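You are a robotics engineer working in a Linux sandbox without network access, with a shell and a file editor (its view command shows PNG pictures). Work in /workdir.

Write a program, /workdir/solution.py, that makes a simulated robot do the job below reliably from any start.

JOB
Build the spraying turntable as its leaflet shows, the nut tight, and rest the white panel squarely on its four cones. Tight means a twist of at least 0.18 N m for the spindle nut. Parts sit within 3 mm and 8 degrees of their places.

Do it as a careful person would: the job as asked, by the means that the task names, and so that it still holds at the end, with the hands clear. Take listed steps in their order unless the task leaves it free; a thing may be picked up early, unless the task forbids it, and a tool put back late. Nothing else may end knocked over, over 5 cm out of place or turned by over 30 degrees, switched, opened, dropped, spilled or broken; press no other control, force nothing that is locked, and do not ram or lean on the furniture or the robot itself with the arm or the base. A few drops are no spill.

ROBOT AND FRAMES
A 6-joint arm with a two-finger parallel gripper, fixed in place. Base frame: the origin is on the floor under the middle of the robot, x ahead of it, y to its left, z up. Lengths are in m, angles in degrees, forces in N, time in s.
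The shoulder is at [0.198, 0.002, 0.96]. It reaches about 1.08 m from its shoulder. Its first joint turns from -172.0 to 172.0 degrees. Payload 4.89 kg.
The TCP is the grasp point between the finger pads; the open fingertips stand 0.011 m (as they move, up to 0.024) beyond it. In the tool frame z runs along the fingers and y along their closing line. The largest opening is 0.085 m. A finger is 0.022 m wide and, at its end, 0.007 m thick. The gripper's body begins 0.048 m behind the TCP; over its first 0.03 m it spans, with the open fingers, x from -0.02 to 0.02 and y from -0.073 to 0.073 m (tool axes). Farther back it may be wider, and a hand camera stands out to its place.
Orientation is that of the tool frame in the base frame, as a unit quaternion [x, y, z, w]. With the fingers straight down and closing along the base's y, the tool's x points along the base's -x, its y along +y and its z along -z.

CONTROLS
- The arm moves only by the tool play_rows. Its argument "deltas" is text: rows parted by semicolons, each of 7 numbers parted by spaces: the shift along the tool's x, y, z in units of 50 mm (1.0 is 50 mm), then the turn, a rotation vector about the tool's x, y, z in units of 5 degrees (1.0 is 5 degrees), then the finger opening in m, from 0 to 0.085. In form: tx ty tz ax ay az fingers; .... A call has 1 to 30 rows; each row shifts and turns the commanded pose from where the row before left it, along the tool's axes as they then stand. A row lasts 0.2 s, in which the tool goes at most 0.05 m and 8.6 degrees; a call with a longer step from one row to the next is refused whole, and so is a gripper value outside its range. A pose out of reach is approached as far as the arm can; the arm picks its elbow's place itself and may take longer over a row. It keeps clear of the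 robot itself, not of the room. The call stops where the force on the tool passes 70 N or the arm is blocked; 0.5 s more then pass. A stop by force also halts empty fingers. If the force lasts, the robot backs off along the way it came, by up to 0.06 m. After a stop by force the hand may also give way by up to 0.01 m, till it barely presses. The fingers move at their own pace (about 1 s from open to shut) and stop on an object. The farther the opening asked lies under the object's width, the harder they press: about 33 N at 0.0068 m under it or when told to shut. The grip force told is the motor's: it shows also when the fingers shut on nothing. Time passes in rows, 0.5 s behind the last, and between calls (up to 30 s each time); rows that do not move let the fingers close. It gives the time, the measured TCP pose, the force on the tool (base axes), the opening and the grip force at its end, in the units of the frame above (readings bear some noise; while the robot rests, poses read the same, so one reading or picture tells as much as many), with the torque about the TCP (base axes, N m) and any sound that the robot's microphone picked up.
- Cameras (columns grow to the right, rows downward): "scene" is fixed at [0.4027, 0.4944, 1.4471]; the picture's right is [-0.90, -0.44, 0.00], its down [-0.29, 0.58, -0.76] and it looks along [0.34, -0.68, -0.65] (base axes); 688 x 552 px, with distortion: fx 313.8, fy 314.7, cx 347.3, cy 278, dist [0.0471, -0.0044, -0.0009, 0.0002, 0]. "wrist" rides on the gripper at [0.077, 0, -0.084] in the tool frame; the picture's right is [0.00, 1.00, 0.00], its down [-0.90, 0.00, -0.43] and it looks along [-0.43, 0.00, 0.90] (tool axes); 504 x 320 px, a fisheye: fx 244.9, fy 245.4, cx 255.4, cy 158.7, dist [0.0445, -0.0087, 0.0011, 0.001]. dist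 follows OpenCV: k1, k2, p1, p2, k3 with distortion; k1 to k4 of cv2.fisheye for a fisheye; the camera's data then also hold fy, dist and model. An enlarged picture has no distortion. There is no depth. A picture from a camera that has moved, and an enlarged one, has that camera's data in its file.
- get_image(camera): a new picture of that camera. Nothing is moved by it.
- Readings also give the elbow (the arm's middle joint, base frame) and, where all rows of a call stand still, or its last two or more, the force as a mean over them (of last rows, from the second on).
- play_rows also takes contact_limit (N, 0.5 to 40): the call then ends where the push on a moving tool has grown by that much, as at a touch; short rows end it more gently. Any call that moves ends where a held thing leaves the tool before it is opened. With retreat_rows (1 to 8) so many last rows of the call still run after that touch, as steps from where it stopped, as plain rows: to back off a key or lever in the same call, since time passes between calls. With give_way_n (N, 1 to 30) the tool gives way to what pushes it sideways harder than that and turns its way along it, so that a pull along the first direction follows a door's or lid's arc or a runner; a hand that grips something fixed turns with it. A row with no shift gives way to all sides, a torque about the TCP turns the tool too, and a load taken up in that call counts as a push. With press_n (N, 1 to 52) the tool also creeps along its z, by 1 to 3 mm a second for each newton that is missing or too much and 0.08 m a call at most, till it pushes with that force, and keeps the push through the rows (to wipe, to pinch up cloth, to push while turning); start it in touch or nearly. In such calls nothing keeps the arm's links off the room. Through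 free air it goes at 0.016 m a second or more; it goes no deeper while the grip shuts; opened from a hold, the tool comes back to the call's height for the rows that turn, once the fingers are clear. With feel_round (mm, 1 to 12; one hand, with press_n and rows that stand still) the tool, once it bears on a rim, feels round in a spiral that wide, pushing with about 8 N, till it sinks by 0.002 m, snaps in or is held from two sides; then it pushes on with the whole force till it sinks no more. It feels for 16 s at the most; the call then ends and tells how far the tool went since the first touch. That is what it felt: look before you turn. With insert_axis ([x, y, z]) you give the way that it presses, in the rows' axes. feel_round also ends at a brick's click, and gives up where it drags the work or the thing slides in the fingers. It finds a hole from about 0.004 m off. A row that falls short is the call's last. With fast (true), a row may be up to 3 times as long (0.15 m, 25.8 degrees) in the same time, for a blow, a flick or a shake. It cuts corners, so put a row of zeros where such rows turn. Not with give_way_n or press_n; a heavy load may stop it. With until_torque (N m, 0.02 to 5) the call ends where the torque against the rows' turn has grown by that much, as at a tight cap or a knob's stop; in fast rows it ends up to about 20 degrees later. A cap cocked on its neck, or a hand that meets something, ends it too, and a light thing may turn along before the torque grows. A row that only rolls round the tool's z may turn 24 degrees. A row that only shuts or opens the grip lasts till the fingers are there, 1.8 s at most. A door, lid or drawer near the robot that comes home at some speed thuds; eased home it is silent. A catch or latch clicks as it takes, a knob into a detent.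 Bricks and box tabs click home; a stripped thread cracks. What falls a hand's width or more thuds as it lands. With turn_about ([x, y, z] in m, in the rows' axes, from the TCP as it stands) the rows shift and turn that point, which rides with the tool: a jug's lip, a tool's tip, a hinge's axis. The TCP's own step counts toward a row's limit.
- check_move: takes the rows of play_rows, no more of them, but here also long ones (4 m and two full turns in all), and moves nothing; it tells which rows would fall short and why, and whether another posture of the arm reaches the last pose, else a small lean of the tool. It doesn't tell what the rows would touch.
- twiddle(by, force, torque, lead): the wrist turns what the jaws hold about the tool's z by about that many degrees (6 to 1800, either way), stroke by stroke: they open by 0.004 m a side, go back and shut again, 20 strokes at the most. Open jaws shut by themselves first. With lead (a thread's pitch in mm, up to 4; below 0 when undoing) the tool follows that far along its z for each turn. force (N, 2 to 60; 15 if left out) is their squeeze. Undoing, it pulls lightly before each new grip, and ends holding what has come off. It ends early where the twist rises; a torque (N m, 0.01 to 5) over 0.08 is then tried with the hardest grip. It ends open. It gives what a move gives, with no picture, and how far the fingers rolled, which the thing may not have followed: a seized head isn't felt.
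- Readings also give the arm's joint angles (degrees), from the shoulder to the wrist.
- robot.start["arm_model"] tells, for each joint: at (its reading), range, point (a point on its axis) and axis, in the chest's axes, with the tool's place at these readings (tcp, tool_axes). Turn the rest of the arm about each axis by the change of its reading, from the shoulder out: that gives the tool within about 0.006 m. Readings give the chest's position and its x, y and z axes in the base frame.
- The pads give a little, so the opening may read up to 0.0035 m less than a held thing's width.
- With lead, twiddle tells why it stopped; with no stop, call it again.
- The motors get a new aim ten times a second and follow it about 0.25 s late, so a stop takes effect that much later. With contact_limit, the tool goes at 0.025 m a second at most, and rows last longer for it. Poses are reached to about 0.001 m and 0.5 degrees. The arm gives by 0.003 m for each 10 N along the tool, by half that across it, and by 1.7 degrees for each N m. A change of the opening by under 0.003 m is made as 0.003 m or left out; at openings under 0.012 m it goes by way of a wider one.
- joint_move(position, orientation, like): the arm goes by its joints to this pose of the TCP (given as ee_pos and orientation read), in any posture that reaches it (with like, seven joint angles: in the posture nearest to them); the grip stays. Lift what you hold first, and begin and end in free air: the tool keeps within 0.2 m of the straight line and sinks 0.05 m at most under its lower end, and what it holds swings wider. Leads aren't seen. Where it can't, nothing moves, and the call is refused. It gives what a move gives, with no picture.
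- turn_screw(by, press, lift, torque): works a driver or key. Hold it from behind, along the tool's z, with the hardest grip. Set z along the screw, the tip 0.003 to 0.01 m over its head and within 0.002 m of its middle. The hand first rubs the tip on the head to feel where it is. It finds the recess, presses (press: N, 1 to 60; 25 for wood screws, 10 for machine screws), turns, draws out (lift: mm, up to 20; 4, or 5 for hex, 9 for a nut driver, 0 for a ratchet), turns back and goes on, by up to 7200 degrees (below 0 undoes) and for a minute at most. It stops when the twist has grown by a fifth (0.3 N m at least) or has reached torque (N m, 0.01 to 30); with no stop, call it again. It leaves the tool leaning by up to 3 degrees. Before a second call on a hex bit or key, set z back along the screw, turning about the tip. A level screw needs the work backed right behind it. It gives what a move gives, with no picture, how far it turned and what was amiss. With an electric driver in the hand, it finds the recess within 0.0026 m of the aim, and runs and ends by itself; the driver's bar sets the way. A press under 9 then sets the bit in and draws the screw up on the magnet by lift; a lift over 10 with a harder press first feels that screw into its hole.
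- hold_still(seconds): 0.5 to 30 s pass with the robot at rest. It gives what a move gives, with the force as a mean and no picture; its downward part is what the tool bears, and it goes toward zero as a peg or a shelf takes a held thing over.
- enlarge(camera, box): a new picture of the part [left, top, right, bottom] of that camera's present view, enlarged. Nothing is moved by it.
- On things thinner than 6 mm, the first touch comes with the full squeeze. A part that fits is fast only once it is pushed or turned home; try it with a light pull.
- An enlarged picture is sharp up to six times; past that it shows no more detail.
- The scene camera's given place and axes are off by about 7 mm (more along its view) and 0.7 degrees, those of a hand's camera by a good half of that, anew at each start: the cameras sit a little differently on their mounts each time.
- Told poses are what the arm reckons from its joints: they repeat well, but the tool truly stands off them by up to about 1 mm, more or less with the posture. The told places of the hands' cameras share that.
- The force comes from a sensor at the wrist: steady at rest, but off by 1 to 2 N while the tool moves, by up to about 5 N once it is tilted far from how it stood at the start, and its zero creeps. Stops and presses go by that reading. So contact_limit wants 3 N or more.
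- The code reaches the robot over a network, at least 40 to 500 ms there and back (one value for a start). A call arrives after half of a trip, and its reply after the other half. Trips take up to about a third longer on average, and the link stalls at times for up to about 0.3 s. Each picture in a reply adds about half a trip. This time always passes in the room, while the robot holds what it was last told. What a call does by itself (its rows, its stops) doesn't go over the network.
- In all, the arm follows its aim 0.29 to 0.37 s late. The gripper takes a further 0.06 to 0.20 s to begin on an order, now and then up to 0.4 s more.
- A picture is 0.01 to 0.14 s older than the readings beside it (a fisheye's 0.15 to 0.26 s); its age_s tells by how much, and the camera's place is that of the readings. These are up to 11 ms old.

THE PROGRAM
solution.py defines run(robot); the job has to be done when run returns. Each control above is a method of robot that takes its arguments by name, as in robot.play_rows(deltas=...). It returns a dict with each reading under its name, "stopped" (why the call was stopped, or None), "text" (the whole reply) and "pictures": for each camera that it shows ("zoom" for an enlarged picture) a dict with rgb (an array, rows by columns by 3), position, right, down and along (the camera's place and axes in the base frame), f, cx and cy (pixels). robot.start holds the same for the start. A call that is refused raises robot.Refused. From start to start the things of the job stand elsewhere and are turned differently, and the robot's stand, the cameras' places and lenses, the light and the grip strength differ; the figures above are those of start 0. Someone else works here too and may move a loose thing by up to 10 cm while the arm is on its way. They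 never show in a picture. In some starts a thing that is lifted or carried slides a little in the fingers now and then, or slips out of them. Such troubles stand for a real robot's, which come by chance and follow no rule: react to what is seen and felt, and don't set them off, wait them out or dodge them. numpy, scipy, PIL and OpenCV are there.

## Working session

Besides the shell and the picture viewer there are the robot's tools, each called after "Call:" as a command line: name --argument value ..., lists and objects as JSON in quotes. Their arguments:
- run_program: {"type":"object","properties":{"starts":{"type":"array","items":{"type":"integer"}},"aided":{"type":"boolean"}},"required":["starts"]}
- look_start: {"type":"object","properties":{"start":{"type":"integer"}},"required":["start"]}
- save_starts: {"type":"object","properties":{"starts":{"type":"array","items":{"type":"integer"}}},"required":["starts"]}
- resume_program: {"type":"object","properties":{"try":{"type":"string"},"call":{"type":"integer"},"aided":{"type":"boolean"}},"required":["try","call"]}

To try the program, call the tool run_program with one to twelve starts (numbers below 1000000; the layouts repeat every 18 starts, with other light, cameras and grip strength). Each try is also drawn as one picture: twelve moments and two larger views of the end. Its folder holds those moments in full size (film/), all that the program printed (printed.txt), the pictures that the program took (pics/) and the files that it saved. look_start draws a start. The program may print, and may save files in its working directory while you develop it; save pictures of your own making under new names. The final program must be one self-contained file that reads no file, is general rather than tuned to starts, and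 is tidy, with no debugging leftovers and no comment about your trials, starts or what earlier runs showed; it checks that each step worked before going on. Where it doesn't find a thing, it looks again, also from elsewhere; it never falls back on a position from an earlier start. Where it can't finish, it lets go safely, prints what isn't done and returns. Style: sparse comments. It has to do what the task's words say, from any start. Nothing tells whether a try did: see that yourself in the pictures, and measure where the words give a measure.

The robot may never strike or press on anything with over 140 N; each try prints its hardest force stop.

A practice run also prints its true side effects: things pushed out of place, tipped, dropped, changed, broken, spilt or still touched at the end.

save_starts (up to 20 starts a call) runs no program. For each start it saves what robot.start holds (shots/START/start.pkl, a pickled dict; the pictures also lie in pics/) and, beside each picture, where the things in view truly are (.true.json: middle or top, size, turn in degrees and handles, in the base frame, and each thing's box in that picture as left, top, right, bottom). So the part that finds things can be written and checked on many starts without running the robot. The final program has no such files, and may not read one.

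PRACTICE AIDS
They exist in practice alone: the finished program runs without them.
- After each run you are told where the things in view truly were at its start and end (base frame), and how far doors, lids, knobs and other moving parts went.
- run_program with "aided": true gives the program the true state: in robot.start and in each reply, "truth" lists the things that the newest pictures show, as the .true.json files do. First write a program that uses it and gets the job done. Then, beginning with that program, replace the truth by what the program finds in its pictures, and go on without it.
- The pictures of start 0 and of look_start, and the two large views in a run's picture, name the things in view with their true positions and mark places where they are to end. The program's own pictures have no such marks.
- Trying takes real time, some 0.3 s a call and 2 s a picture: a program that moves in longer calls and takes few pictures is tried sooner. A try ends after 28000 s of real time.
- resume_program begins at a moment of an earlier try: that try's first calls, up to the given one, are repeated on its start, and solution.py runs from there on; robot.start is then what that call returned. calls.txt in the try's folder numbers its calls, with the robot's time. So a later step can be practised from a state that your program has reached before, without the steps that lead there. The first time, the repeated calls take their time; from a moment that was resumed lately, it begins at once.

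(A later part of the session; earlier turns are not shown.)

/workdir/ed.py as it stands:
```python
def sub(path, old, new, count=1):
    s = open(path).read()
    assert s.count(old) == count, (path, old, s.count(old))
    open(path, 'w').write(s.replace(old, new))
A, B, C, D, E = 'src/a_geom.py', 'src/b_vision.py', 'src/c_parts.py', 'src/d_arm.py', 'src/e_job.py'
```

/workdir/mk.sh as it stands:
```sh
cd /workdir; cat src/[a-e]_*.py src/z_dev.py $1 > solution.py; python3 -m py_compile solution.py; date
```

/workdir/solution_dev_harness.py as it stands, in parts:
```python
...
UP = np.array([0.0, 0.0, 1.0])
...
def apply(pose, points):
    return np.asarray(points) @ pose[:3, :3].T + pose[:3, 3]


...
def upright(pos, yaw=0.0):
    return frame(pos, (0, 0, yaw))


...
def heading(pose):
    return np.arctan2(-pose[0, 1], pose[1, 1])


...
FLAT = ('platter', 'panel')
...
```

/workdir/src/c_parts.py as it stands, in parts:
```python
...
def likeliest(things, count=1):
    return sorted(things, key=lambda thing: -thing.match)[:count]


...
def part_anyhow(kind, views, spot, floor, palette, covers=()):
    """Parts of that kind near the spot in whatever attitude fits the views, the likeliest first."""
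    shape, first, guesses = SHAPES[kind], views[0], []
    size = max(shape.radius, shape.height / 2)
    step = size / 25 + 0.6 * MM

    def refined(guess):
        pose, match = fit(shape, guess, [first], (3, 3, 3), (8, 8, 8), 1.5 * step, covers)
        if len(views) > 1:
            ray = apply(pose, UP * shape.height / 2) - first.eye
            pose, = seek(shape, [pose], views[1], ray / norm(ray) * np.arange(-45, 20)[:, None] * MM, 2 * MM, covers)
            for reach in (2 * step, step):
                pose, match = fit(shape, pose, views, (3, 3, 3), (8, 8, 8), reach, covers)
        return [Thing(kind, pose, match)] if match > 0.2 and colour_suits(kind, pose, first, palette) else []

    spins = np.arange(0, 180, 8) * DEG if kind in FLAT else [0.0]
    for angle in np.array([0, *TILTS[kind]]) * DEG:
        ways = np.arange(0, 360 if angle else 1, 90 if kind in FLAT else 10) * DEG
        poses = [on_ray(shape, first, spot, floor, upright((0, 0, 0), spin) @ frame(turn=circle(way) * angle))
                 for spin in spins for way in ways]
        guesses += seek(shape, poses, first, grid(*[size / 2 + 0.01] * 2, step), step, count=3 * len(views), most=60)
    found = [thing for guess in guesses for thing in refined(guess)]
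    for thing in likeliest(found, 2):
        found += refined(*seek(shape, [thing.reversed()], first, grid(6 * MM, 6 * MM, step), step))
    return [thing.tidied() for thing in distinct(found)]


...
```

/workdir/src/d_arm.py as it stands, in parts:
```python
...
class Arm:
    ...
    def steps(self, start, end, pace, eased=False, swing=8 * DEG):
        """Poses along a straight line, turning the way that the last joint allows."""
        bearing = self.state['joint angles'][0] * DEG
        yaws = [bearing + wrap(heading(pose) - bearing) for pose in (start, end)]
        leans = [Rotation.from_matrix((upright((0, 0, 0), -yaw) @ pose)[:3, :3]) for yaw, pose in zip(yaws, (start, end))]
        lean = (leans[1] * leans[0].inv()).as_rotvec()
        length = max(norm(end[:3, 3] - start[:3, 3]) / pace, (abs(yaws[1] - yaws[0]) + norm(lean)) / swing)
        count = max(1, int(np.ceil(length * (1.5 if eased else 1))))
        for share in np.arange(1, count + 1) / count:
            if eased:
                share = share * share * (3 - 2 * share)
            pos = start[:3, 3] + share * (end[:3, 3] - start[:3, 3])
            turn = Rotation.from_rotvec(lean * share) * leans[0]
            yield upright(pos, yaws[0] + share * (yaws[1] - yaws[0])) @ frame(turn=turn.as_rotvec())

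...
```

```bash
cd /workdir && sed -n 1,360p src/e_job.py
```

```text
# The job

# How many; width in the fingers; heights of the grip and the fingertips over the part's foot;
# height of its seat over the board; how far it slides to get there. All in mm, in the leaflet's order.
Spec = namedtuple('Spec', 'count width grip tips seat way')
KIT = {
    'caster': Spec(5, 22, 13, 8, 16, 7),
    'bush': Spec(1, 18, 36, 20, 16, 76),
    'platter': Spec(1, 36.4, 18, 10.5, 41, 51),
    'collar': Spec(1, 28, 5, 1.5, 68, 24),
    'nut': Spec(1, 30, 10, 4, 83, 9),
    'cone': Spec(4, 22, 14, 4, 49.5, 11),
    'panel': Spec(1, 56, 9, 2, 99.5, 0),
}
NUT_HOME, NUT_PITCH, NUT_TORQUE = 76 * MM, 1.25, 0.26
# The board, the leaflets' stand behind it and the wall at the bench's right end, measured from the turntable's base.
BOARD = np.array([(-0.175, -0.425), (0.155, 0.425)])
BOARD_THICKNESS = 9 * MM
BOARD_EDGES = np.vstack([np.linspace((x, BOARD[0, 1], 0), (x, BOARD[1, 1], 0), 300) for x in BOARD[:, 0]])
LEAFLETS = grid(0.12, 0.5, 0.015) @ [(0.4, 0, 1), (0, 1, 0), (0, 0, 0)] + (0.22, 0, 0.12)
WALL = -0.6
LOW, TRAVEL = 0.072, 0.118  # heights that clear the loose parts, and the turntable too
SQUEEZE = 11 * MM
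LEANS = (-40 * DEG, 58 * DEG)
Grasp = namedtuple('Grasp', 'tool width gap')


@functools.cache
def holds_on(kind):
    """Tool poses in the part's frame, the widths they take, and what speaks against each (mm)."""
    spec, height, found = KIT[kind], SHAPES[kind].height, []
    usual = spec.grip - spec.tips
    leans = [*range(-40, 57, 4)] + ([] if kind in FLAT else [*range(70, 320, 10)])
    alongs, asides = (range(-60, 61, 20), [0]) if kind == 'panel' else ([0], (0, -6, 6))
    for lean, depth, along, aside in itertools.product(leans, {usual, 7, 4.5, 2.5}, alongs, asides):
        if lean and depth > 7:
            continue
        pads = frame((aside * MM, 0, depth * MM - fingertip(spec.width * MM)))
        jut = max(0.0, depth * np.cos(lean * DEG) + 11 * abs(np.sin(lean * DEG)) + 1 - spec.grip)
        bother = 12 * (lean != 0) + 6 * abs(wrap(lean * DEG)) + 25 * (lean > 60)
        found.append((hand((along * MM, 0, spec.grip * MM), 0, lean * DEG) @ pads, spec.width * MM,
                      bother + abs(usual - depth) + 0.7 * jut + 0.3 * abs(along) + 1.5 * abs(aside)))
    if kind not in FLAT:
        for side, aside in itertools.product((-1, 1), (0, -5, 5)):
            pads = frame((aside * MM, 0, 5 * MM - fingertip(height)))
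            found.append((frame(UP * height / 2, (side * np.pi / 2, 0, 0)) @ pads, height, 60 + abs(aside)))
    spins = [upright((0, 0, 0), yaw * DEG) for yaw in range(0, 360, 180 if kind == 'panel' else 15)]
    return [(spin @ tool, width, cost) for spin in spins for tool, width, cost in found]


def ranked_holds(thing):
    ranked = []
    for tool, width, cost in holds_on(thing.kind):
        tool = thing.pose @ tool
        if tool[2, 2] < -0.45 and abs(tool[2, 1]) < 0.6:
            cost += 14 * (np.pi - tilt(tool)) + 40 * abs(tool[2, 1]) + 2 * abs(heading(tool))
            ranked.append((tool, width, cost * MM))
    return sorted(ranked, key=lambda entry: entry[2])


def next_hold(thing):
    """Roughly the hand's pose for taking a part up again, leaning if the part has to be stood up."""
    above = thing.middle + UP * 0.015
    if abs(thing.pose[2, 2]) > 0.7:
        return hand(above)
    way = np.arctan2(thing.pose[1, 2], thing.pose[0, 2])
    return hand(above, way + np.pi, -36 * DEG) if abs(way) > 75 * DEG else hand(above, way, 52 * DEG)


class Job:
    def __init__(self, robot):
        self.robot, self.arm = robot, Arm(robot)
        self.base = self.palette = None
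        self.loose, self.built = [], []
        self.held = None  # posed in the tool frame
        self.tight = False
        self.tried = []  # where picks were begun
        self.felt = []  # where the fingers met something unseen
        self.bumps = 0

    @property
    def floor(self):
        return self.base[2, 3]

    def ground(self, points):
        """The height of the board, or beside it of the table."""
        flat = apply(inv(self.base), points)[..., :2]
        beside = np.any((flat < BOARD[0] - 4 * MM) | (flat > BOARD[1] + 4 * MM), axis=-1)
        return self.floor - BOARD_THICKNESS * beside

    def placed(self, kind):
        return of_kind(kind, self.built)

    def wanted(self, kind):
        return KIT[kind].count - len(self.placed(kind))

    def seats(self, kind):
        """The free seats for that part: the farthest first, those with a loose part beside them last."""
        if kind in ('cone', 'panel'):
            carriers, spots = [thing.pose for thing in self.placed('platter')], PEGS if kind == 'cone' else [(0, 0)]
        else:
            carriers, spots = [self.base], SOCKETS if kind == 'caster' else [(0, 0)]
        seats = [upright([*apply(carrier, [*np.multiply(spot, MM), 0])[:2], self.floor + KIT[kind].seat * MM],
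                         heading(carrier) + np.pi / 2 * (kind == 'platter')) for carrier in carriers for spot in spots]
        return sorted((seat for seat in seats if all(apart(seat, thing.pose) > 0.015 for thing in self.placed(kind))),
                      key=lambda seat: (any(norm(thing.middle - seat[:3, 3]) < 0.04 for thing in self.loose),
                                        -seat[0, 3]))

    # Keeping clear

    def obstacles(self, without=None):
        things = [thing.skin for thing in self.loose + self.built if thing is not without]
        return np.vstack([apply(self.base, LEAFLETS), apply(self.base, BASE.skin), *things, *self.felt])

    def bulk(self, tool):
        points = hand_corners(self.arm.gap)
        return apply(tool, np.vstack([points, self.held.skin]) if self.held else points)

    def lifted(self, tool, height=TRAVEL):
        return shifted(tool, UP * (self.floor + height - self.bulk(tool)[:, 2].min()))

    def off_wall(self, tool):
        """The shift that keeps the hand and the wrist clear of the wall; zero if they are."""
        if self.base is None:
            return np.zeros(3)
        away = self.base[:3, 1]
        nearest = np.vstack([self.bulk(tool), self.arm.wrist_joints(tool) - away * self.arm.HOUSING])
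        return away * max(0.0, WALL + 0.02 + 0.05 * self.bumps - apply(inv(self.base), nearest)[:, 1].min())

    def drawn_in(self, tool):
        tool = self.arm.within_reach(tool)
        return shifted(tool, self.off_wall(tool))

    def workable(self, tool, points):
        arm, joints = self.arm, self.arm.wrist_joints(tool)
        return (abs(heading(tool)) < 106 * DEG and arm.overreach(self.lifted(tool)) < 0
                and not self.off_wall(tool).any() and joints[:, 2].min() > self.floor + arm.HOUSING + 0.03
                and norm(points[:, None] - joints, axis=2).min() > arm.HOUSING + 0.01)

    def route(self, start, end):
        """The poses that lead from one to the other, turning only where the wall leaves room."""
        aside = max(map(self.off_wall, self.arm.steps(start, end, 0.1)), key=norm)
        return [shifted(pose, aside) for pose in (start, end) if norm(aside) > 5 * MM] + [end]

    def can_reach(self, tool):
        start = self.lifted(self.arm.aim)
        return self.arm.can_move(start, *self.route(start, self.lifted(tool)), tool)

    def go(self, *goals):
        """Moves through free air, and makes sure that what was held still is."""
        if self.arm.move(*goals):
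            self.check_grip()
            return
        note('STOPPED', sounds(self.arm), self.arm.opening)
        self.bumps += any(word in (self.arm.state['stopped'] or '') for word in ('blocked', 'force'))
        self.arm.rest(1)
        self.check_grip()
        raise (Trouble if self.bumps > 1 else Setback)('the arm was stopped on its way')

    def creep(self, goal, limit=5):
        """Moves slowly; False if that ended at a touch."""
        done = self.arm.move(goal, contact_limit=limit)
        self.check_grip()
        return done

    def check_grip(self):
        if self.held and self.arm.opening < self.arm.gap + SQUEEZE - 6 * MM:
            note('LOST', sounds(self.arm), self.arm.pose)
            lost, self.held = Thing(self.held.kind, self.arm.pose @ self.held.pose), None
            self.loose.append(self.settled(lost))
            raise Setback(f'the {lost.kind} slipped out')

    def rise(self, height=TRAVEL):
        if self.bulk(self.arm.aim)[:, 2].min() < self.floor + height - 2 * MM:
            self.go(self.lifted(self.arm.aim, height))

    def travel(self, tool, height=TRAVEL, gap=None, level=TRAVEL):
        """Crosses the board to above the pose; `level` and `height` are its lowest point's, on the way and there."""
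        self.rise(level)
        if gap is not None and abs(gap - self.arm.gap) > MM:
            self.arm.grip(gap)
        down = [] if height == level else [self.lifted(tool, height)]
        self.go(*self.route(self.arm.aim, self.lifted(tool, level)), *down)
        self.arm.rest()

    def carry(self, tool, height):
        """Keeps the held part low where nothing tall is in the way, so that it cannot fall far."""
        arm, held, points = self.arm, self.held, self.obstacles()
        tall = points[points[:, 2] > self.floor + LOW - 0.015]
        size = norm(held.skin - held.middle, axis=1).max()
        room = min(min(clearance(pose, arm.opening, tall), norm(tall - apply(pose, held.middle), axis=1).min() - size)
                   for pose in arm.steps(self.lifted(arm.aim, LOW), self.lifted(tool, LOW), 0.01))
        self.travel(tool, height, level=LOW if room > 0.015 and height <= LOW else TRAVEL)

    def approach(self, tool, *heights):
        """Comes down on the pose in stages, between the fingers' planes; False at a touch."""
        way = UP - tool[:3, 1] * tool[2, 1]
        for height in heights:
            if not self.creep(shifted(tool, way / way[2] * height)):
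                note('touch', sounds(self.arm), self.arm.pose)
                return False
            self.arm.rest()
        return True

    # Getting the bearings

    def hover(self, pose):
        self.go(*self.route(self.arm.aim, self.drawn_in(pose)))
        self.arm.rest()

    def find_base(self):
        arm = self.arm
        high = max(arm.aim[2, 3], arm.shoulder[2] + 0.2)
        for bearing in np.array([0, -15, 15, 35]) * DEG:
            self.go(shifted(arm.aim, UP * (high - arm.aim[2, 3])))
            self.hover(hand([*(arm.shoulder + 0.5 * circle(bearing))[:2], high], bearing))
            rough = blue_disc(arm.look())
            if rough is not None:
                self.hover(hand(rough + UP * 0.22))
                rough = blue_disc(arm.look())
            if rough is not None and self.calibrate(rough):
                return
        raise Trouble('the turntable base was not found')

    def calibrate(self, rough):
        """Views from several sides give both the base's pose and the camera's true place on the hand."""
        arm, sightings = self.arm, []
        guesses = [upright(rough, yaw * DEG) for yaw in range(-36, 36, 3)]
        for offset, yaw, lean in (((0, 0, 160), 0, 0), ((50, 0, 150), 0, 20), ((0, 20, 150), 80, 0),
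                                  ((-90, 0, 140), 0, -25), ((0, -20, 150), -80, 0), ((0, 70, 150), 0, 0)):
            self.hover(hand(rough + np.multiply(offset, MM), yaw * DEG, lean * DEG))
            view = arm.zoom(rough + UP * 0.016 + circle(np.arange(12) * 30 * DEG) * 0.097)
            pose, = seek(BASE, guesses, view, grid(0.02, 0.02, 1.5 * MM), 2 * MM)
            for reach in (3 * MM, 1.5 * MM):
                pose, match = fit(BASE, pose, [view], (5, 5, 5), (0.5, 0.5, 3), reach)
            if match > 0.5:
                sightings.append((view, pose))
                guesses = [sightings[0][1]]
        pose = calibrate(sightings, arm.mount) if len(sightings) >= 5 else None
        if pose is None:
            return False
        self.base = upright(pose[:3, 3], wrap(heading(pose), 72 * DEG))
        view = sightings[0][0]
        rings = [apply(self.base, circle(np.arange(60) * 6 * DEG) * radius + UP * 0.014) for radius in (0.093, 0.03)]
        self.palette = Palette(*np.median(view.sample(view.tones, view.pixel(rings)), axis=1))
        note('BASE', self.base, arm.mount, self.palette, len(sightings))
        return True

    # Finding the parts

    def support(self, spot):
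        """The height of what a part at that spot would rest on."""
        plumb = np.array([*spot[:2], self.ground(spot)]) + UP * np.arange(51)[:, None] * MM
        carriers = [(thing.shape, thing.pose) for thing in self.loose + self.built if thing.kind in FLAT]
        inside = [shape.holds(apply(inv(pose), plumb)) for shape, pose in carriers + [(BASE, self.base)]]
        return plumb[np.any(inside, axis=0), 2].max(initial=plumb[0, 2])

    def spots(self, view):
        found = busy_spots(view, self.floor + 12 * MM)
        return [spot for spot in found if -0.25 < apply(inv(self.base), spot)[0] < 0.16]

    def standing_parts(self, view, spots):
        kinds = [kind for kind in KIT if kind not in FLAT and self.wanted(kind)]
        return [thing for spot in spots if norm((spot - self.base[:3, 3])[:2]) > 0.098
                for thing in standing_part(kinds, view, spot, self.ground(spot), self.palette)]

    def survey(self, nudge=0.0):
        """Looks over the whole board, then more closely for whatever is not standing on it."""
        arm, small, flat, leads = self.arm, [], [], []
        self.rise()
        arm.grip(arm.OPEN)
        here = apply(inv(self.base), arm.aim[:3, 3])[1]
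        for aside in np.array([-0.32, 0.0, 0.32]) * (-1 if here > 0 else 1):
            self.hover(hand(apply(self.base, (-0.07 + nudge, 0.9 * aside + nudge, 0.33))))
            kinds = [kind for kind in FLAT if self.wanted(kind)]
            if kinds:
                view = arm.look()
                places = apply(self.base, grid(0.17, 0.17, 5 * MM) + (-0.02, aside, 0))
                places = places[norm(places - self.base[:3, 3], axis=1) > 0.1]
                flat += [thing for kind in kinds for thing in flat_parts(kind, view, places, self.palette)]
            for tile in itertools.product((-0.135, 0.07), (aside - 0.08, aside + 0.08), (0.02,)):
                view = arm.zoom(apply(self.base, tile + grid(0.13, 0.11, 0.01)))
                spots = self.spots(view)
                small += self.standing_parts(view, spots)
                leads += [(view, spot) for spot in spots]
        found = distinct(small + [thing for kind in FLAT for thing in likeliest(of_kind(kind, flat))])
        former = self.loose
        self.loose = [thing for kind in KIT for thing in likeliest(of_kind(kind, found), self.wanted(kind))]
        note('survey', *self.loose)
        for kind in filter(self.missing, KIT):
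            self.search(kind, self.hints(kind, former, leads, thorough=nudge != 0))

    def missing(self, kind):
        return self.wanted(kind) - len(of_kind(kind, self.loose))

    def is_new(self, thing):
        return not any(thing.touches(other) for other in self.loose + self.built)

    def hints(self, kind, former, leads, thorough):
        """Where a missing part was last, what looks like it in any attitude, its seats, and the turntable's foot."""
        yield from of_kind(kind, former)
        if kind not in FLAT:
            known = [thing.middle for thing in self.loose + self.built if thing.kind not in FLAT]
            leads = [(view, spot) for view, spot in leads if all(norm((spot - other)[:2]) > 0.01 for other in known)]
            alike = [Thing(kind, thing.pose, thing.match + stands_out(thing, view)) for view, spot in leads
                     for thing in part_anyhow(kind, [view], spot, self.support(spot), self.palette)]
            note('hints', len(leads), *distinct(filter(self.is_new, alike))[:6])
            yield from distinct(filter(self.is_new, alike))[:8 if thorough else 1 + self.missing(kind)]
        if kind == self.next_step():
            yield from (Thing(kind, seat) for seat in self.seats(kind))
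            if thorough:
                yield from (Thing(kind, self.base @ frame(0.105 * way)) for way in circle(np.arange(18) * 20 * DEG))

    def may_be_loose(self, thing):
        return thing.kind in FLAT or self.is_new(thing) or self.seated(thing)

    def search(self, kind, hints):
        for hint in filter(self.may_be_loose, hints):
            self.loose += likeliest(filter(self.may_be_loose, self.examine(hint)))
            if not self.missing(kind):
                return

    def covers(self):
        return [(thing.shape, thing.pose) for thing in self.built] + [(BASE, self.base)]

    def examine(self, hint):
        """Looks closely from two sides for the part near where it is thought to be."""
        arm, views = self.arm, []
        size = 1.3 * max(hint.shape.radius, hint.shape.height / 2) + 0.015
        spot = apply(inv(self.base), hint.middle) * (1, 1, 0)
        if 0.08 < norm(spot) < 0.14:  # the turntable's rim would hide it
            spot += 0.06 * spot / norm(spot)
        above = apply(self.base, np.minimum(spot, (0.12, 1, 1)))
        for yaw in np.array([-50, 50]) * DEG:
            self.travel(self.drawn_in(self.lifted(hand(above, yaw))), gap=arm.OPEN)
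            views.append(arm.zoom(hint.middle + circle(np.arange(8) * 45 * DEG) * size))
        found = part_anyhow(hint.kind, views, hint.middle, hint.skin[:, 2].min(), self.palette, self.covers())
        note('examine', *found, seen=found and (views[0], hint.shape, found[0].pose))
        note('examine', seen=found and (views[1], hint.shape, found[0].pose))
        return [thing for thing in found if thing.skin[:, 2].min() > self.ground(thing.middle) - 0.012
                and thing.match > max(0.42, 0.68 - min(stands_out(thing, view) for view in views))]

    def measure(self, thing, view, margin, spin, least=SURE):
        """Refines a part's pose if the view shows it within `margin` and `spin` degrees; False if not."""
        shape, level = thing.shape, tilt(thing.pose) < DEG
        yaws = np.arange(-spin, spin + 1, 2) * DEG if thing.kind in FLAT else [0.0]
        step = shape.radius / 50 + 0.6 * MM
        guess, = seek(shape, [thing.pose @ upright((0, 0, 0), yaw) for yaw in yaws], view,
                      grid(margin, margin, step), step, most=300 if thing.kind in FLAT else 90)
        turn = (0, 0, 2 * (thing.kind in FLAT)) if level else (2, 2, 3)
        pose, match = fit(shape, guess, [view], (2, 2, 0.4), turn, covers=self.covers())
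        note('measure', thing.kind, pose, match, (pose - thing.pose)[:3, 3], seen=(view, shape, pose))
        if match < least or not colour_suits(thing.kind, pose, view, self.palette):
            return False
        thing.pose = pose
        return True

    def follow_platter(self):
```

```bash
cd /workdir && sed -n 361,710p src/e_job.py
```

```text
        """The platter turns freely, so its pegs are measured anew."""
        (old,), cones = self.placed('platter'), self.placed('cone')
        shape = platter([any(norm(apply(old.pose, [*peg * MM, 0])[:2] - cone.middle[:2]) < 0.015 for cone in cones)
                         for peg in PEGS])
        for yaw in np.array([0, 60, -60]) * DEG:
            self.travel(hand(old.middle + circle(yaw) * 0.03, yaw), gap=self.arm.OPEN)
            view = self.arm.close_up(old, 4 * MM)
            guess, = seek(shape, [old.pose @ upright((0, 0, 0), turn * DEG) for turn in range(-90, 90)], view,
                          np.zeros((1, 3)), 1.5 * MM, most=2000)
            pose, match = fit(shape, guess, [view], (0.5, 0.5, 0.3), (0, 0, 2))
            note('platter', (heading(pose) - heading(old.pose)) / DEG, (pose - old.pose)[:3, 3], match, seen=(view, shape, pose))
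            if match > SURE:
                turned = upright(old.pose[:3, 3], heading(pose)) @ inv(old.pose)
                for thing in [old, *cones]:
                    thing.pose = turned @ thing.pose
                return
        raise Setback('the pegs were not seen')

    # Picking up

    def best_grasp(self, thing):
        points, edges, skin, rated = self.obstacles(thing), apply(self.base, BOARD_EDGES), thing.skin, []
        for tool, width, cost in ranked_holds(thing):
            corners = apply(tool, hand_corners(width))
            if ((corners[:, 2] - self.ground(corners)).min() < 0.8 * MM or not self.workable(tool, points)
                    or min(clearance(tool, width, edges), clearance(tool, width + 3 * MM, skin)) < 0.8 * MM):
                continue
            for play in (14 * MM, 6 * MM):
                room = min(clearance(shifted(tool, UP * above), width + play, points) for above in (0, 0.02, 0.04))
                if room > 1.5 * MM:
                    rated.append((cost - min(room, 10 * MM) - play, Grasp(tool, width, width + play)))
                    break
            if len(rated) >= 40:
                break
        rated.sort(key=lambda entry: entry[0])
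        return next((grasp for _, grasp in rated if self.can_reach(grasp.tool)), None)

    def locate(self, thing):
        """Measures the part from above, and notes any neighbour that has come near."""
        grasp = self.best_grasp(thing)
        if grasp:
            self.travel(grasp.tool, gap=grasp.gap)
            view = self.arm.close_up(thing, 0.015 if thing.kind in FLAT else 0.05)
            if self.measure(thing, view, 0.015, 90 if thing.kind == 'platter' else 10):
                self.loose += filter(self.is_new, self.standing_parts(view, self.spots(view)))
                return
        found = self.examine(thing)
        if not found:
            raise Setback(f'the {thing.kind} is no longer there')
        thing.pose = min(found, key=lambda other: norm(other.middle - thing.middle)).pose

    def pick(self, thing):
        """Takes the part into the fingers; False if there is no way to reach it."""
        arm = self.arm
        self.tried.append(thing.middle)
        self.locate(thing)
        grasp = self.best_grasp(thing)
        if not grasp:
            return False
        tool, width, gap = grasp
        hold = inv(thing.pose) @ tool
        self.travel(tool, self.bulk(tool)[:, 2].min() - self.floor + 0.055, gap)
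        if not self.measure(thing, arm.close_up(thing, 6 * MM), 5 * MM, 2, SURE - 0.1 * (tilt(thing.pose) > DEG)):
            raise Setback(f'the {thing.kind} is no longer there')
        tool = thing.pose @ hold
        if not self.approach(tool, 0.05, 8 * MM, 0):
            self.felt += [apply(arm.pose, (0, side * (gap / 2 + 4 * MM), fingertip(gap))) for side in (-1, 1)]
            raise Setback(f'the fingers met something beside the {thing.kind}')
        arm.grip(width - SQUEEZE)
        note('gripped', arm.opening, arm.state['grip_force'], arm.state['force'], arm.pose, (arm.pose - tool)[:3, 3], width, gap, hold)
        view = arm.close_up(thing, 6 * MM)
        guess, = seek(thing.shape, [thing.pose], view, grid(4 * MM, 4 * MM, 0.5 * MM), 0.7 * MM)
        turn = (0, 0.3, thing.kind in FLAT) if tilt(thing.pose) < DEG else (3, 3, 3)
        pose, match = fit(thing.shape, guess, [view], (1, 1, 0.2), turn, axes=arm.pose[:3, :3])
        note('hold', inv(arm.pose) @ pose, (pose - thing.pose)[:3, 3], match, seen=(view, thing.shape, pose))
        if abs(arm.opening - width + MM) > 3.5 * MM or (match < 0.4 and tilt(thing.pose) < DEG):
            arm.grip(gap)
            raise Setback(f'the {thing.kind} was missed')
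        self.loose.remove(thing)
        self.held, self.felt = Thing(thing.kind, inv(arm.pose) @ pose, match), []
        return True

    def make_room(self, thing):
        """Moves the nearest neighbour away."""
        note('CROWDED', thing)
        self.felt = []
        near = [other for other in self.loose if other is not thing and thing.gap_to(other) < 0.06]
        if not any(map(self.pick, sorted(near, key=thing.gap_to))):
            raise Setback(f'the {thing.kind} cannot be reached')
        self.set_down()

    def check_hold(self):
        """Looks whether the part has slid or turned in the fingers; False if the view does not tell."""
        held = self.held
        self.check_grip()
        view = self.arm.close_up(Thing(held.kind, self.arm.pose @ held.pose), 0.012)
        seen = part_in_hand(held, view)
        note('SLID' if norm((seen.pose - held.pose)[[0, 2], 3]) > 1.5 * MM or seen.match < held.match - 0.12 else 'held ', inv(held.pose) @ seen.pose, held.match, seen.match, self.arm.opening, seen=(view, held.shape, view.tool @ seen.pose))
        if seen.match < min(held.match - 0.1, SURE):
            return False
        held.pose = seen.pose
        return True

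    def resting_lean(self):
        """The lean of the hand that stands the held part upright or, if that is too far, lays it level."""
        x, y, z = self.held.pose[:3, 2]
        lean = 0.0 if abs(y) > 0.7 else np.arctan2(x, -z)
        if abs(lean - np.clip(lean, *LEANS)) > 20 * DEG:
            lean -= np.sign(lean) * np.pi / 2
        return np.clip(lean, *LEANS)

    def set_down(self):
        """Puts the held part on a free piece of the board."""
        arm, held, lean = self.arm, self.held, self.resting_lean()
        points, radius = self.obstacles(), max(held.shape.radius, held.shape.height / 2)
        spots = apply(self.base, grid(0.13 - radius, 0.39 - radius, 0.025) - (0.02, 0, 0))
        rooms = np.array([norm((points - spot)[:, :2], axis=1).min() - radius for spot in spots])
        cornered = np.maximum(0, WALL + 0.34 - apply(inv(self.base), spots)[:, 1])
        used = np.sum(norm(spots[:, None] - self.tried, axis=2) < 0.04, axis=1)
        costs = 0.03 * norm(spots - arm.aim[:3, 3], axis=1) + 0.3 * cornered + 0.01 * used - np.minimum(rooms, 0.06)
        rated = []
        for index in [index for index in np.argsort(costs) if rooms[index] > 0.01][:30]:
            for yaw in np.arange(-90, 91, 30) * DEG:
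                tool = hand((0, 0, 0), yaw, lean)
                tool = self.lifted(shifted(tool, spots[index] - apply(tool, held.middle)), 0)
                both = tool, next_hold(Thing(held.kind, tool @ held.pose))
                now, later = (min(0.02, clearance(pose, arm.opening + 14 * MM, points)) for pose in both)
                if now > 4 * MM and all(self.workable(pose, points) for pose in both):
                    rated.append((costs[index] - now - 2 * later + 0.002 * abs(yaw), tool))
        for _, tool in sorted(rated, key=lambda entry: entry[0]):
            if self.can_reach(tool):
                self.carry(tool, 0.025)
                self.approach(tool, -6 * MM)
                note('set down', lean / DEG, arm.pose @ held.pose)
                self.loose.append(self.settled(Thing(held.kind, arm.pose @ held.pose).tidied()))
                self.let_go()
                return
        raise Trouble(f'there is no room to set the {held.kind} down')

    def settled(self, thing):
        """Where a part that has left the fingers is expected to rest."""
        pose = thing.pose if tilt(thing.pose) > 30 * DEG else upright(thing.pose[:3, 3], heading(thing.pose))
        drop = apply(pose, thing.shape.skin)[:, 2].min() - self.support(thing.middle)
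        return Thing(thing.kind, shifted(pose, -UP * drop))

    def let_go(self):
        self.held = None
        self.arm.grip(self.arm.gap + SQUEEZE + 10 * MM)

    # Putting in place

    def turned_seat(self, seat):
        """The seat, turned about its axis to where the hand has the most room."""
        held, points, rated = self.held, self.obstacles(), []
        for turn in np.arange(0, 360, 180 if held.kind in FLAT else 10) * DEG:
            tool = seat @ upright((0, 0, 0), turn) @ inv(held.pose)
            above = points[points[:, 2] > apply(tool, hand_corners(self.arm.opening))[:, 2].min()]
            room = clearance(tool, self.arm.opening + 10 * MM, above)
            merit = min(room, 10 * MM) - 0.002 * abs(heading(tool)) + self.workable(tool, points)
            rated.append((merit, tool @ held.pose))
        return max(rated, key=lambda entry: entry[0])[1]

    def insert(self, seat):
        """Lowers the held part till it is home, feeling round if it bears on a rim."""
        arm, way = self.arm, KIT[self.held.kind].way * MM

        def to_go():
            return (arm.pose @ self.held.pose - seat)[2, 3]

        for feel in ({}, {'feel_round': 3}, {'feel_round': 6}):
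            self.approach(seat @ inv(self.held.pose), way + 10 * MM, way + 4 * MM)
            note('near', (arm.pose @ self.held.pose - seat)[:3, 3], arm.state['force'])
            tool = seat @ inv(self.held.pose)
            for _ in range(4):
                self.creep(shifted(tool, -UP * 3 * MM))
                before = to_go()
                note('down', (arm.pose @ self.held.pose - seat)[:3, 3], arm.state['force'])
                if self.held.kind == 'panel':
                    return True
                if before > 1.5 * MM:
                    arm.press(8, **feel)
                    self.check_grip()
                    note('pressed', feel, (arm.pose @ self.held.pose - seat)[:3, 3], arm.state['force'])
                if to_go() < 1.5 * MM:
                    return True
                if before - to_go() < MM:
                    break
                tool = shifted(arm.aim, -UP * to_go())
            self.check_hold()
            if to_go() < 3.5 * MM:
                return True
            self.creep(shifted(arm.aim, UP * (way + 10 * MM - to_go())), 15)
        return False

    def install(self):
        """Puts the held part on its seat, or down for a better grip."""
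        kind, spec = self.held.kind, KIT[self.held.kind]

        def fit_to_place(limit):
            return kind == 'panel' or tilt(self.held.pose) > np.pi - limit

        if fit_to_place(6 * DEG):
            seat = self.turned_seat(self.seats(kind)[0])
            self.carry(seat @ inv(self.held.pose), (spec.seat + spec.way + 25) * MM)
            if self.check_hold() and fit_to_place(10 * DEG) and self.insert(seat):
                self.let_go()
                self.confirm(Thing(kind, seat))
                return
        self.set_down()

    def sits(self, thing):
        """Looks from above whether the part is at that pose."""
        self.rise(thing.pose[2, 3] + thing.shape.height - self.floor + 0.012)
        self.arm.rest()
        view = self.arm.close_up(thing, 8 * MM)
        turn = (0, 0, 2 * (thing.kind in FLAT))
        covers = [cover for cover in self.covers() if cover[0] is not thing.shape or thing.kind == 'cone']
        pose, match = fit(thing.shape, thing.pose, [view], (2, 2, 2), turn, 3 * MM, covers)
        off = np.abs(apply(pose, thing.shape.skin) - thing.skin).max()
        note('sits', thing.kind, (pose - thing.pose)[:3, 3], off * 1000, match, seen=(view, thing.shape, pose))
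        return match > SURE and off < 2.2 * MM

    def confirm(self, thing):
        if self.sits(thing):
            self.built.append(thing)
            return
        found = likeliest(filter(self.may_be_loose, self.examine(thing)))
        self.loose += found or [thing]
        if not found:
            raise Setback(f'the {thing.kind} is not on its seat')

    def seated(self, thing):
        """The part as it sits on a free seat, or None if it is on none."""
        for seat in self.seats(thing.kind):
            if thing.kind == 'nut':
                seat[2, 3] = np.clip(thing.pose[2, 3], self.floor + NUT_HOME, seat[2, 3])
            square = thing.kind != 'panel' or abs(wrap(heading(thing.pose) - heading(seat), np.pi)) < 3 * DEG
            if norm((thing.pose - seat)[:3, 3]) < 2.5 * MM and tilt(thing.pose) < DEG and square:
                return Thing(thing.kind, upright(seat[:3, 3], heading(thing.pose)))
        return None

    def tighten(self):
        arm, spec, (nut,) = self.arm, KIT['nut'], self.placed('nut')
        tool = hand(nut.pose[:3, 3] + UP * (spec.tips * MM + fingertip(spec.width * MM)))
        self.travel(tool, gap=(spec.width + 10) * MM)
        if not self.approach(tool, 0.015, 0):
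            raise Setback('the fingers did not get round the nut')
        for _ in range(6):
            arm.state = self.robot.twiddle(by=1800, torque=NUT_TORQUE, lead=NUT_PITCH)
            note('twiddle', (arm.pose - tool)[:3, 3], sounds(arm), arm.state['stopped'])
            if arm.state['stopped']:
                break
        twisted = 'torque asked for' in (arm.state['stopped'] or '')
        arm.gap = arm.opening
        arm.rest()
        nut.pose[2, 3] = self.floor + NUT_HOME
        self.tight = self.sits(nut) and twisted
        if not self.tight:
            self.built.remove(nut)
            self.loose.append(nut)
            raise Setback('the nut did not go tight')

    # The steps

    def next_step(self):
        """The first of the leaflet's steps that is still open, or None."""
        for kind in KIT:
            if self.wanted(kind):
                return kind
            if kind == 'nut' and not self.tight:
                return 'tightening'
        return None

    def fit_one(self, kind):
        if kind in ('cone', 'panel'):
            self.follow_platter()
        for nudge in (0.04, -0.04):
            if not of_kind(kind, self.loose):
                self.survey(nudge)
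        things = sorted(of_kind(kind, self.loose), key=lambda thing: (
            sum(norm(thing.middle - place) < 0.015 for place in self.tried), apart(thing.pose, self.base)))
        if not things:
            raise Trouble(f'the {kind} was not found')
        thing = next(filter(self.seated, things), None)
        if thing:
            self.loose.remove(thing)
            self.built.append(self.seated(thing))
        elif self.pick(things[0]):
            self.install()
        else:
            self.make_room(things[0])

    def take_stock(self):
        if self.held:
            self.set_down()
        if self.base is None:
            self.find_base()
        self.survey()

    def build(self):
        attempts, in_doubt = Counter(), True
        while step := self.next_step():
            stage = step, len(self.built)
            if attempts[stage] >= 16:
                raise Trouble(f'the {step} failed again and again')
            try:
                if in_doubt:
                    self.take_stock()
                if step == 'tightening':
                    self.tighten()
                else:
                    self.fit_one(step)
                in_doubt = False
            except (Setback, self.robot.Refused) as setback:
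                note('SETBACK', setback)
                print(f'Looking again: {setback}.')
                in_doubt = True
            attempts[stage] += 1

    def withdraw(self):
        """Puts down whatever is held, if need be right where it is, and takes the hand clear."""
        failures = (Setback, Trouble, self.robot.Refused)
        with contextlib.suppress(*failures):
            if self.held and not self.bumps:
                self.set_down()
        with contextlib.suppress(*failures):
            if self.held:
                self.arm.move(self.lifted(self.arm.aim, -BOARD_THICKNESS), contact_limit=5)
                self.let_go()
            if self.base is not None:
                self.rise(0.2)

    def undone(self):
        parts = [f'{self.wanted(kind)} x {kind}' for kind in KIT if self.wanted(kind)]
        return parts + ['tightening the nut'] * (not self.tight)


def run(robot):
    job = Job(robot)
    try:
        job.build()
    except Exception as trouble:
        note(traceback.format_exc())
        print(f'Stopped: {trouble}.')
    job.withdraw()
    print(f'Not done: {", ".join(job.undone())}.' if job.undone() else 'The turntable is built.')
```

```bash
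cd /workdir && cp -r src src_old_ctxN && cat > e1.py <<'EOF'
from ed import *
sub(C, """    for thing in likeliest(found, 2):
        found += refined""", """    for thing in likeliest(found, 0 if kind in FLAT else 2):
        found += refined""")
sub(E, """        off = np.abs(apply(pose, thing.shape.skin) - thing.skin).max()
""", """        if thing.kind == 'platter':  # its turn is free
            thing.pose = upright(thing.pose[:3, 3], heading(pose))
        off = np.abs(apply(pose, thing.shape.skin) - thing.skin).max()
""")
sub(D, """        leans = [Rotation.from_matrix((upright((0, 0, 0), -yaw) @ pose)[:3, :3]) for yaw, pose in zip(yaws, (start, end))]
""", """        leans = [Rotation.from_rotvec(-yaw * UP) * Rotation.from_matrix(pose[:3, :3])
                 for yaw, pose in zip(yaws, (start, end))]
""")
EOF
python3 e1.py && sh mk.sh && grep -n "" runs/020_start45/notes.txt | sed -n '60,140p' | cut -c1-220
```

```text
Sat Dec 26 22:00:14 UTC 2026
60: 269.7 down (-0.53 0.26 0.47) [0.2, -0.4, 0.6] 
61: 273.4 sits caster (-0.50 0.38 -0.14) 0.5006 0.8352 #22 v45
62: 273.4 check every row is in reach 
63: 281.8 measure caster [496.7 -465.2 749.0 | 0.0 0.0 0.0] 0.8004 (-0.32 0.09 -0.02) #23 v46
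64: 281.8 check every row is in reach 
65: 286.6 measure caster [496.5 -465.1 748.8 | 0.0 0.0 0.0] 0.8436 (-0.17 0.01 -0.12) #24 v47
66: 297.3 gripped 0.0215 35.6 [0.1, -0.1, 0.8] [496.6 -465.1 780.9 | 0.5 -179.7 0.5] (0.08 0.04 0.07) 0.022 0.036 [0.0 0.0 32.0 | 0.0 180.0 0.0] 
67: 297.3 hold [0.0 0.3 32.1 | -0.5 179.7 -0.5] (-0.14 0.12 -0.02) 0.784 #25 v48
68: 303.6 held  [0.1 -0.1 -0.2 | -0.0 0.1 0.0] 0.784 0.7672 0.0215 #26 v49
69: 309.0 near (0.05 0.12 10.65) [-0.1, -0.4, 0.1] 
70: 310.6 down (0.09 0.09 -0.35) [0.3, 0.0, 0.9] 
71: 314.1 sits caster (0.01 -0.16 -0.02) 0.1551 0.8646 #27 v50
72: 314.1 check every row is in reach 
73: 319.4 measure bush [444.9 -201.8 749.5 | 0.0 0.0 0.0] 0.7187 (-0.85 0.32 0.01) #28 v51
74: 319.4 check every row is in reach 
75: 323.1 measure bush [444.7 -201.8 749.2 | 0.0 0.0 0.0] 0.794 (-0.12 -0.08 -0.32) #29 v52
76: 333.5 gripped 0.0172 36.1 [0.1, -0.2, 0.1] [444.8 -201.7 793.3 | -0.5 179.9 -0.4] (0.06 0.14 -0.04) 0.018 0.032 [0.0 0.0 44.1 | 0.0 180.0 0.0] 
77: 333.5 hold [0.0 -0.1 44.1 | 0.5 -180.0 0.4] (0.12 -0.09 -0.03) 0.8021 #30 v53
78: 339.1 held  [0.1 0.1 -0.2 | -0.1 0.1 0.0] 0.8021 0.8234 0.0172 #31 v54
79: 344.6 near (-0.12 0.28 79.19) [0.0, -0.2, 0.6] 
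80: 349.0 down (-0.32 -0.31 0.29) [-0.2, -0.5, 1.1] 
81: 352.7 sits bush (-0.29 -0.39 0.09) 0.3903 0.8629 #32 v55
82: 352.7 check every row is in reach 
83: 360.6 measure platter [652.7 155.1 749.6 | 0.0 0.0 81.9] 0.8288 (-0.07 0.51 0.73) #33 v56
84: 360.6 check every row is in reach 
85: 365.1 measure platter [652.8 155.4 749.3 | 0.0 0.0 81.9] 0.8176 (0.03 0.34 -0.28) #34 v57
86: 375.8 gripped 0.0347 36.1 [0.5, -1.0, 0.8] [652.6 155.8 783.2 | 10.6 -179.7 -0.0] (-0.16 0.36 0.54) 0.0364 0.0504 [0.0 0.0 33.3 | 109.6 142.8 -0.0] 
87: 375.8 hold [-0.0 -0.2 33.5 | 109.7 142.5 0.2] (-0.10 0.16 0.35) 0.7903 #35 v58
88: 382.4 SLID [-0.2 0.1 -0.4 | -0.2 0.1 -0.7] 0.7903 0.5919 0.034 #36 v59
89: 388.4 near (-0.46 -0.20 55.33) [0.0, -0.2, -1.0] 
90: 391.8 down (0.12 -1.28 0.64) [0.3, -0.4, -1.3] 
91: 395.5 sits platter (0.20 -1.09 0.55) 4.985 0.7959 #37 v60
92: 409.7 examine 
93:    platter [613.7 -149.1 798.6 | 129.9 124.1 -0.1] 0.93 
94:    platter [614.2 -149.2 799.7 | -5.0 -4.5 87.4] 0.28 #38 v61
95: 409.7 examine #39 v62
96: 429.4 examine 
97:    platter [613.8 -149.0 798.6 | 123.7 130.3 -0.2] 0.92 #40 v63
98: 429.4 examine #41 v64
99: 429.4 CROWDED 
100:    platter [613.8 -149.0 798.6 | 123.7 130.3 -0.2] 0.93 
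101: 429.4 check every row is in reach 
102: 443.9 measure cone [487.3 -114.1 748.6 | 0.0 0.0 0.0] 0.7917 (-0.44 -0.02 -0.06) #42 v65
103: 443.9 check every row is in reach 
104: 448.2 measure cone [487.3 -114.0 748.6 | 0.0 0.0 0.0] 0.8738 (-0.04 0.05 -0.05) #43 v66
105: 458.7 gripped 0.0215 37.3 [0.4, -0.3, 1.1] [486.9 -114.0 776.1 | -0.5 -179.5 -0.2] (-0.38 0.00 -0.45) 0.022 0.036 [0.0 0.0 28.0 | 0.0 180.0 0.0] 
106: 458.7 hold [-0.9 -0.4 27.5 | 0.5 179.7 0.2] (0.30 -0.36 0.07) 0.8278 #44 v67
107: 458.7 check every row is in reach 
108: 467.3 touch ["stopped in row 1: the force on the tool changed by as much as was asked; the commanded pose now lies on the row's line, as far along as the tool got"] [518.2 52.0 775.9 | 0.4 -179.9 -0.0] 
109: 467.3 set down 0.2966 [519.0 51.6 748.4 | -0.1 -0.2 0.6] 
110: 482.3 examine 
111:    platter [613.8 -149.0 798.8 | 129.2 124.8 -0.2] 0.93 
112:    platter [620.9 -152.5 794.1 | -15.5 -11.6 52.6] 0.22 #45 v68
113: 482.3 examine #46 v69
114: 482.3 CROWDED 
115:    platter [613.8 -149.0 798.8 | 129.2 124.8 -0.2] 0.93 
116: 482.3 check every row is in reach 
117: 497.9 measure collar [601.7 -3.8 749.4 | 0.0 0.0 0.0] 0.8061 (-0.00 0.88 0.10) #47 v70
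118: 497.9 check every row is in reach 
119: 501.9 measure collar [601.2 -3.8 749.5 | 0.0 0.0 0.0] 0.909 (-0.49 -0.05 0.06) #48 v71
120: 512.4 gripped 0.0271 36.4 [0.6, 0.2, 0.5] [600.5 -3.5 774.6 | -89.9 -155.7 0.2] (-0.69 0.31 0.03) 0.028 0.042 [0.0 0.0 25.1 | 90.0 155.9 -0.0] 
121: 512.4 hold [-0.1 0.8 25.2 | 89.9 155.7 -0.2] (-0.08 0.61 -0.04) 0.8462 #49 v72
122: 512.4 check every row is in reach 
123: 522.2 touch ["stopped in row 1: the force on the tool changed by as much as was asked; the commanded pose now lies on the row's line, as far along as the tool got"] [643.4 25.7 774.5 | -0.4 -179.5 0.4] 
124: 522.2 set down 0.1486 [643.3 26.4 749.3 | 0.1 0.3 59.8] 
125: 537.2 examine 
126:    platter [613.9 -149.1 798.5 | 112.3 140.4 0.0] 0.94 #50 v73
127: 537.2 examine #51 v74
128: 537.2 CROWDED 
129:    platter [613.9 -149.1 798.5 | 112.3 140.4 0.0] 0.93 
130: 537.2 SETBACK the platter cannot be reached 
131: 566.2 survey 
132:    collar [644.3 24.6 749.7 | 0.0 0.0 0.0] 0.72 
133:    cone [454.4 -252.1 749.0 | 0.0 0.0 0.0] 0.87 
134:    cone [478.3 -367.2 748.9 | 0.0 0.0 0.0] 0.83 
135:    cone [519.3 51.2 748.9 | 0.0 0.0 0.0] 0.79 
136:    cone [711.5 -335.2 748.1 | 0.0 0.0 0.0] 0.57 
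137:    panel [714.5 -444.9 748.9 | 0.0 0.0 111.0] 0.91 
138: 581.5 examine 
139:    platter [613.6 -149.2 799.0 | 131.9 122.1 -0.1] 0.93 
140:    platter [620.5 -146.6 794.3 | -15.3 -18.4 121.2] 0.21 #52 v90
```

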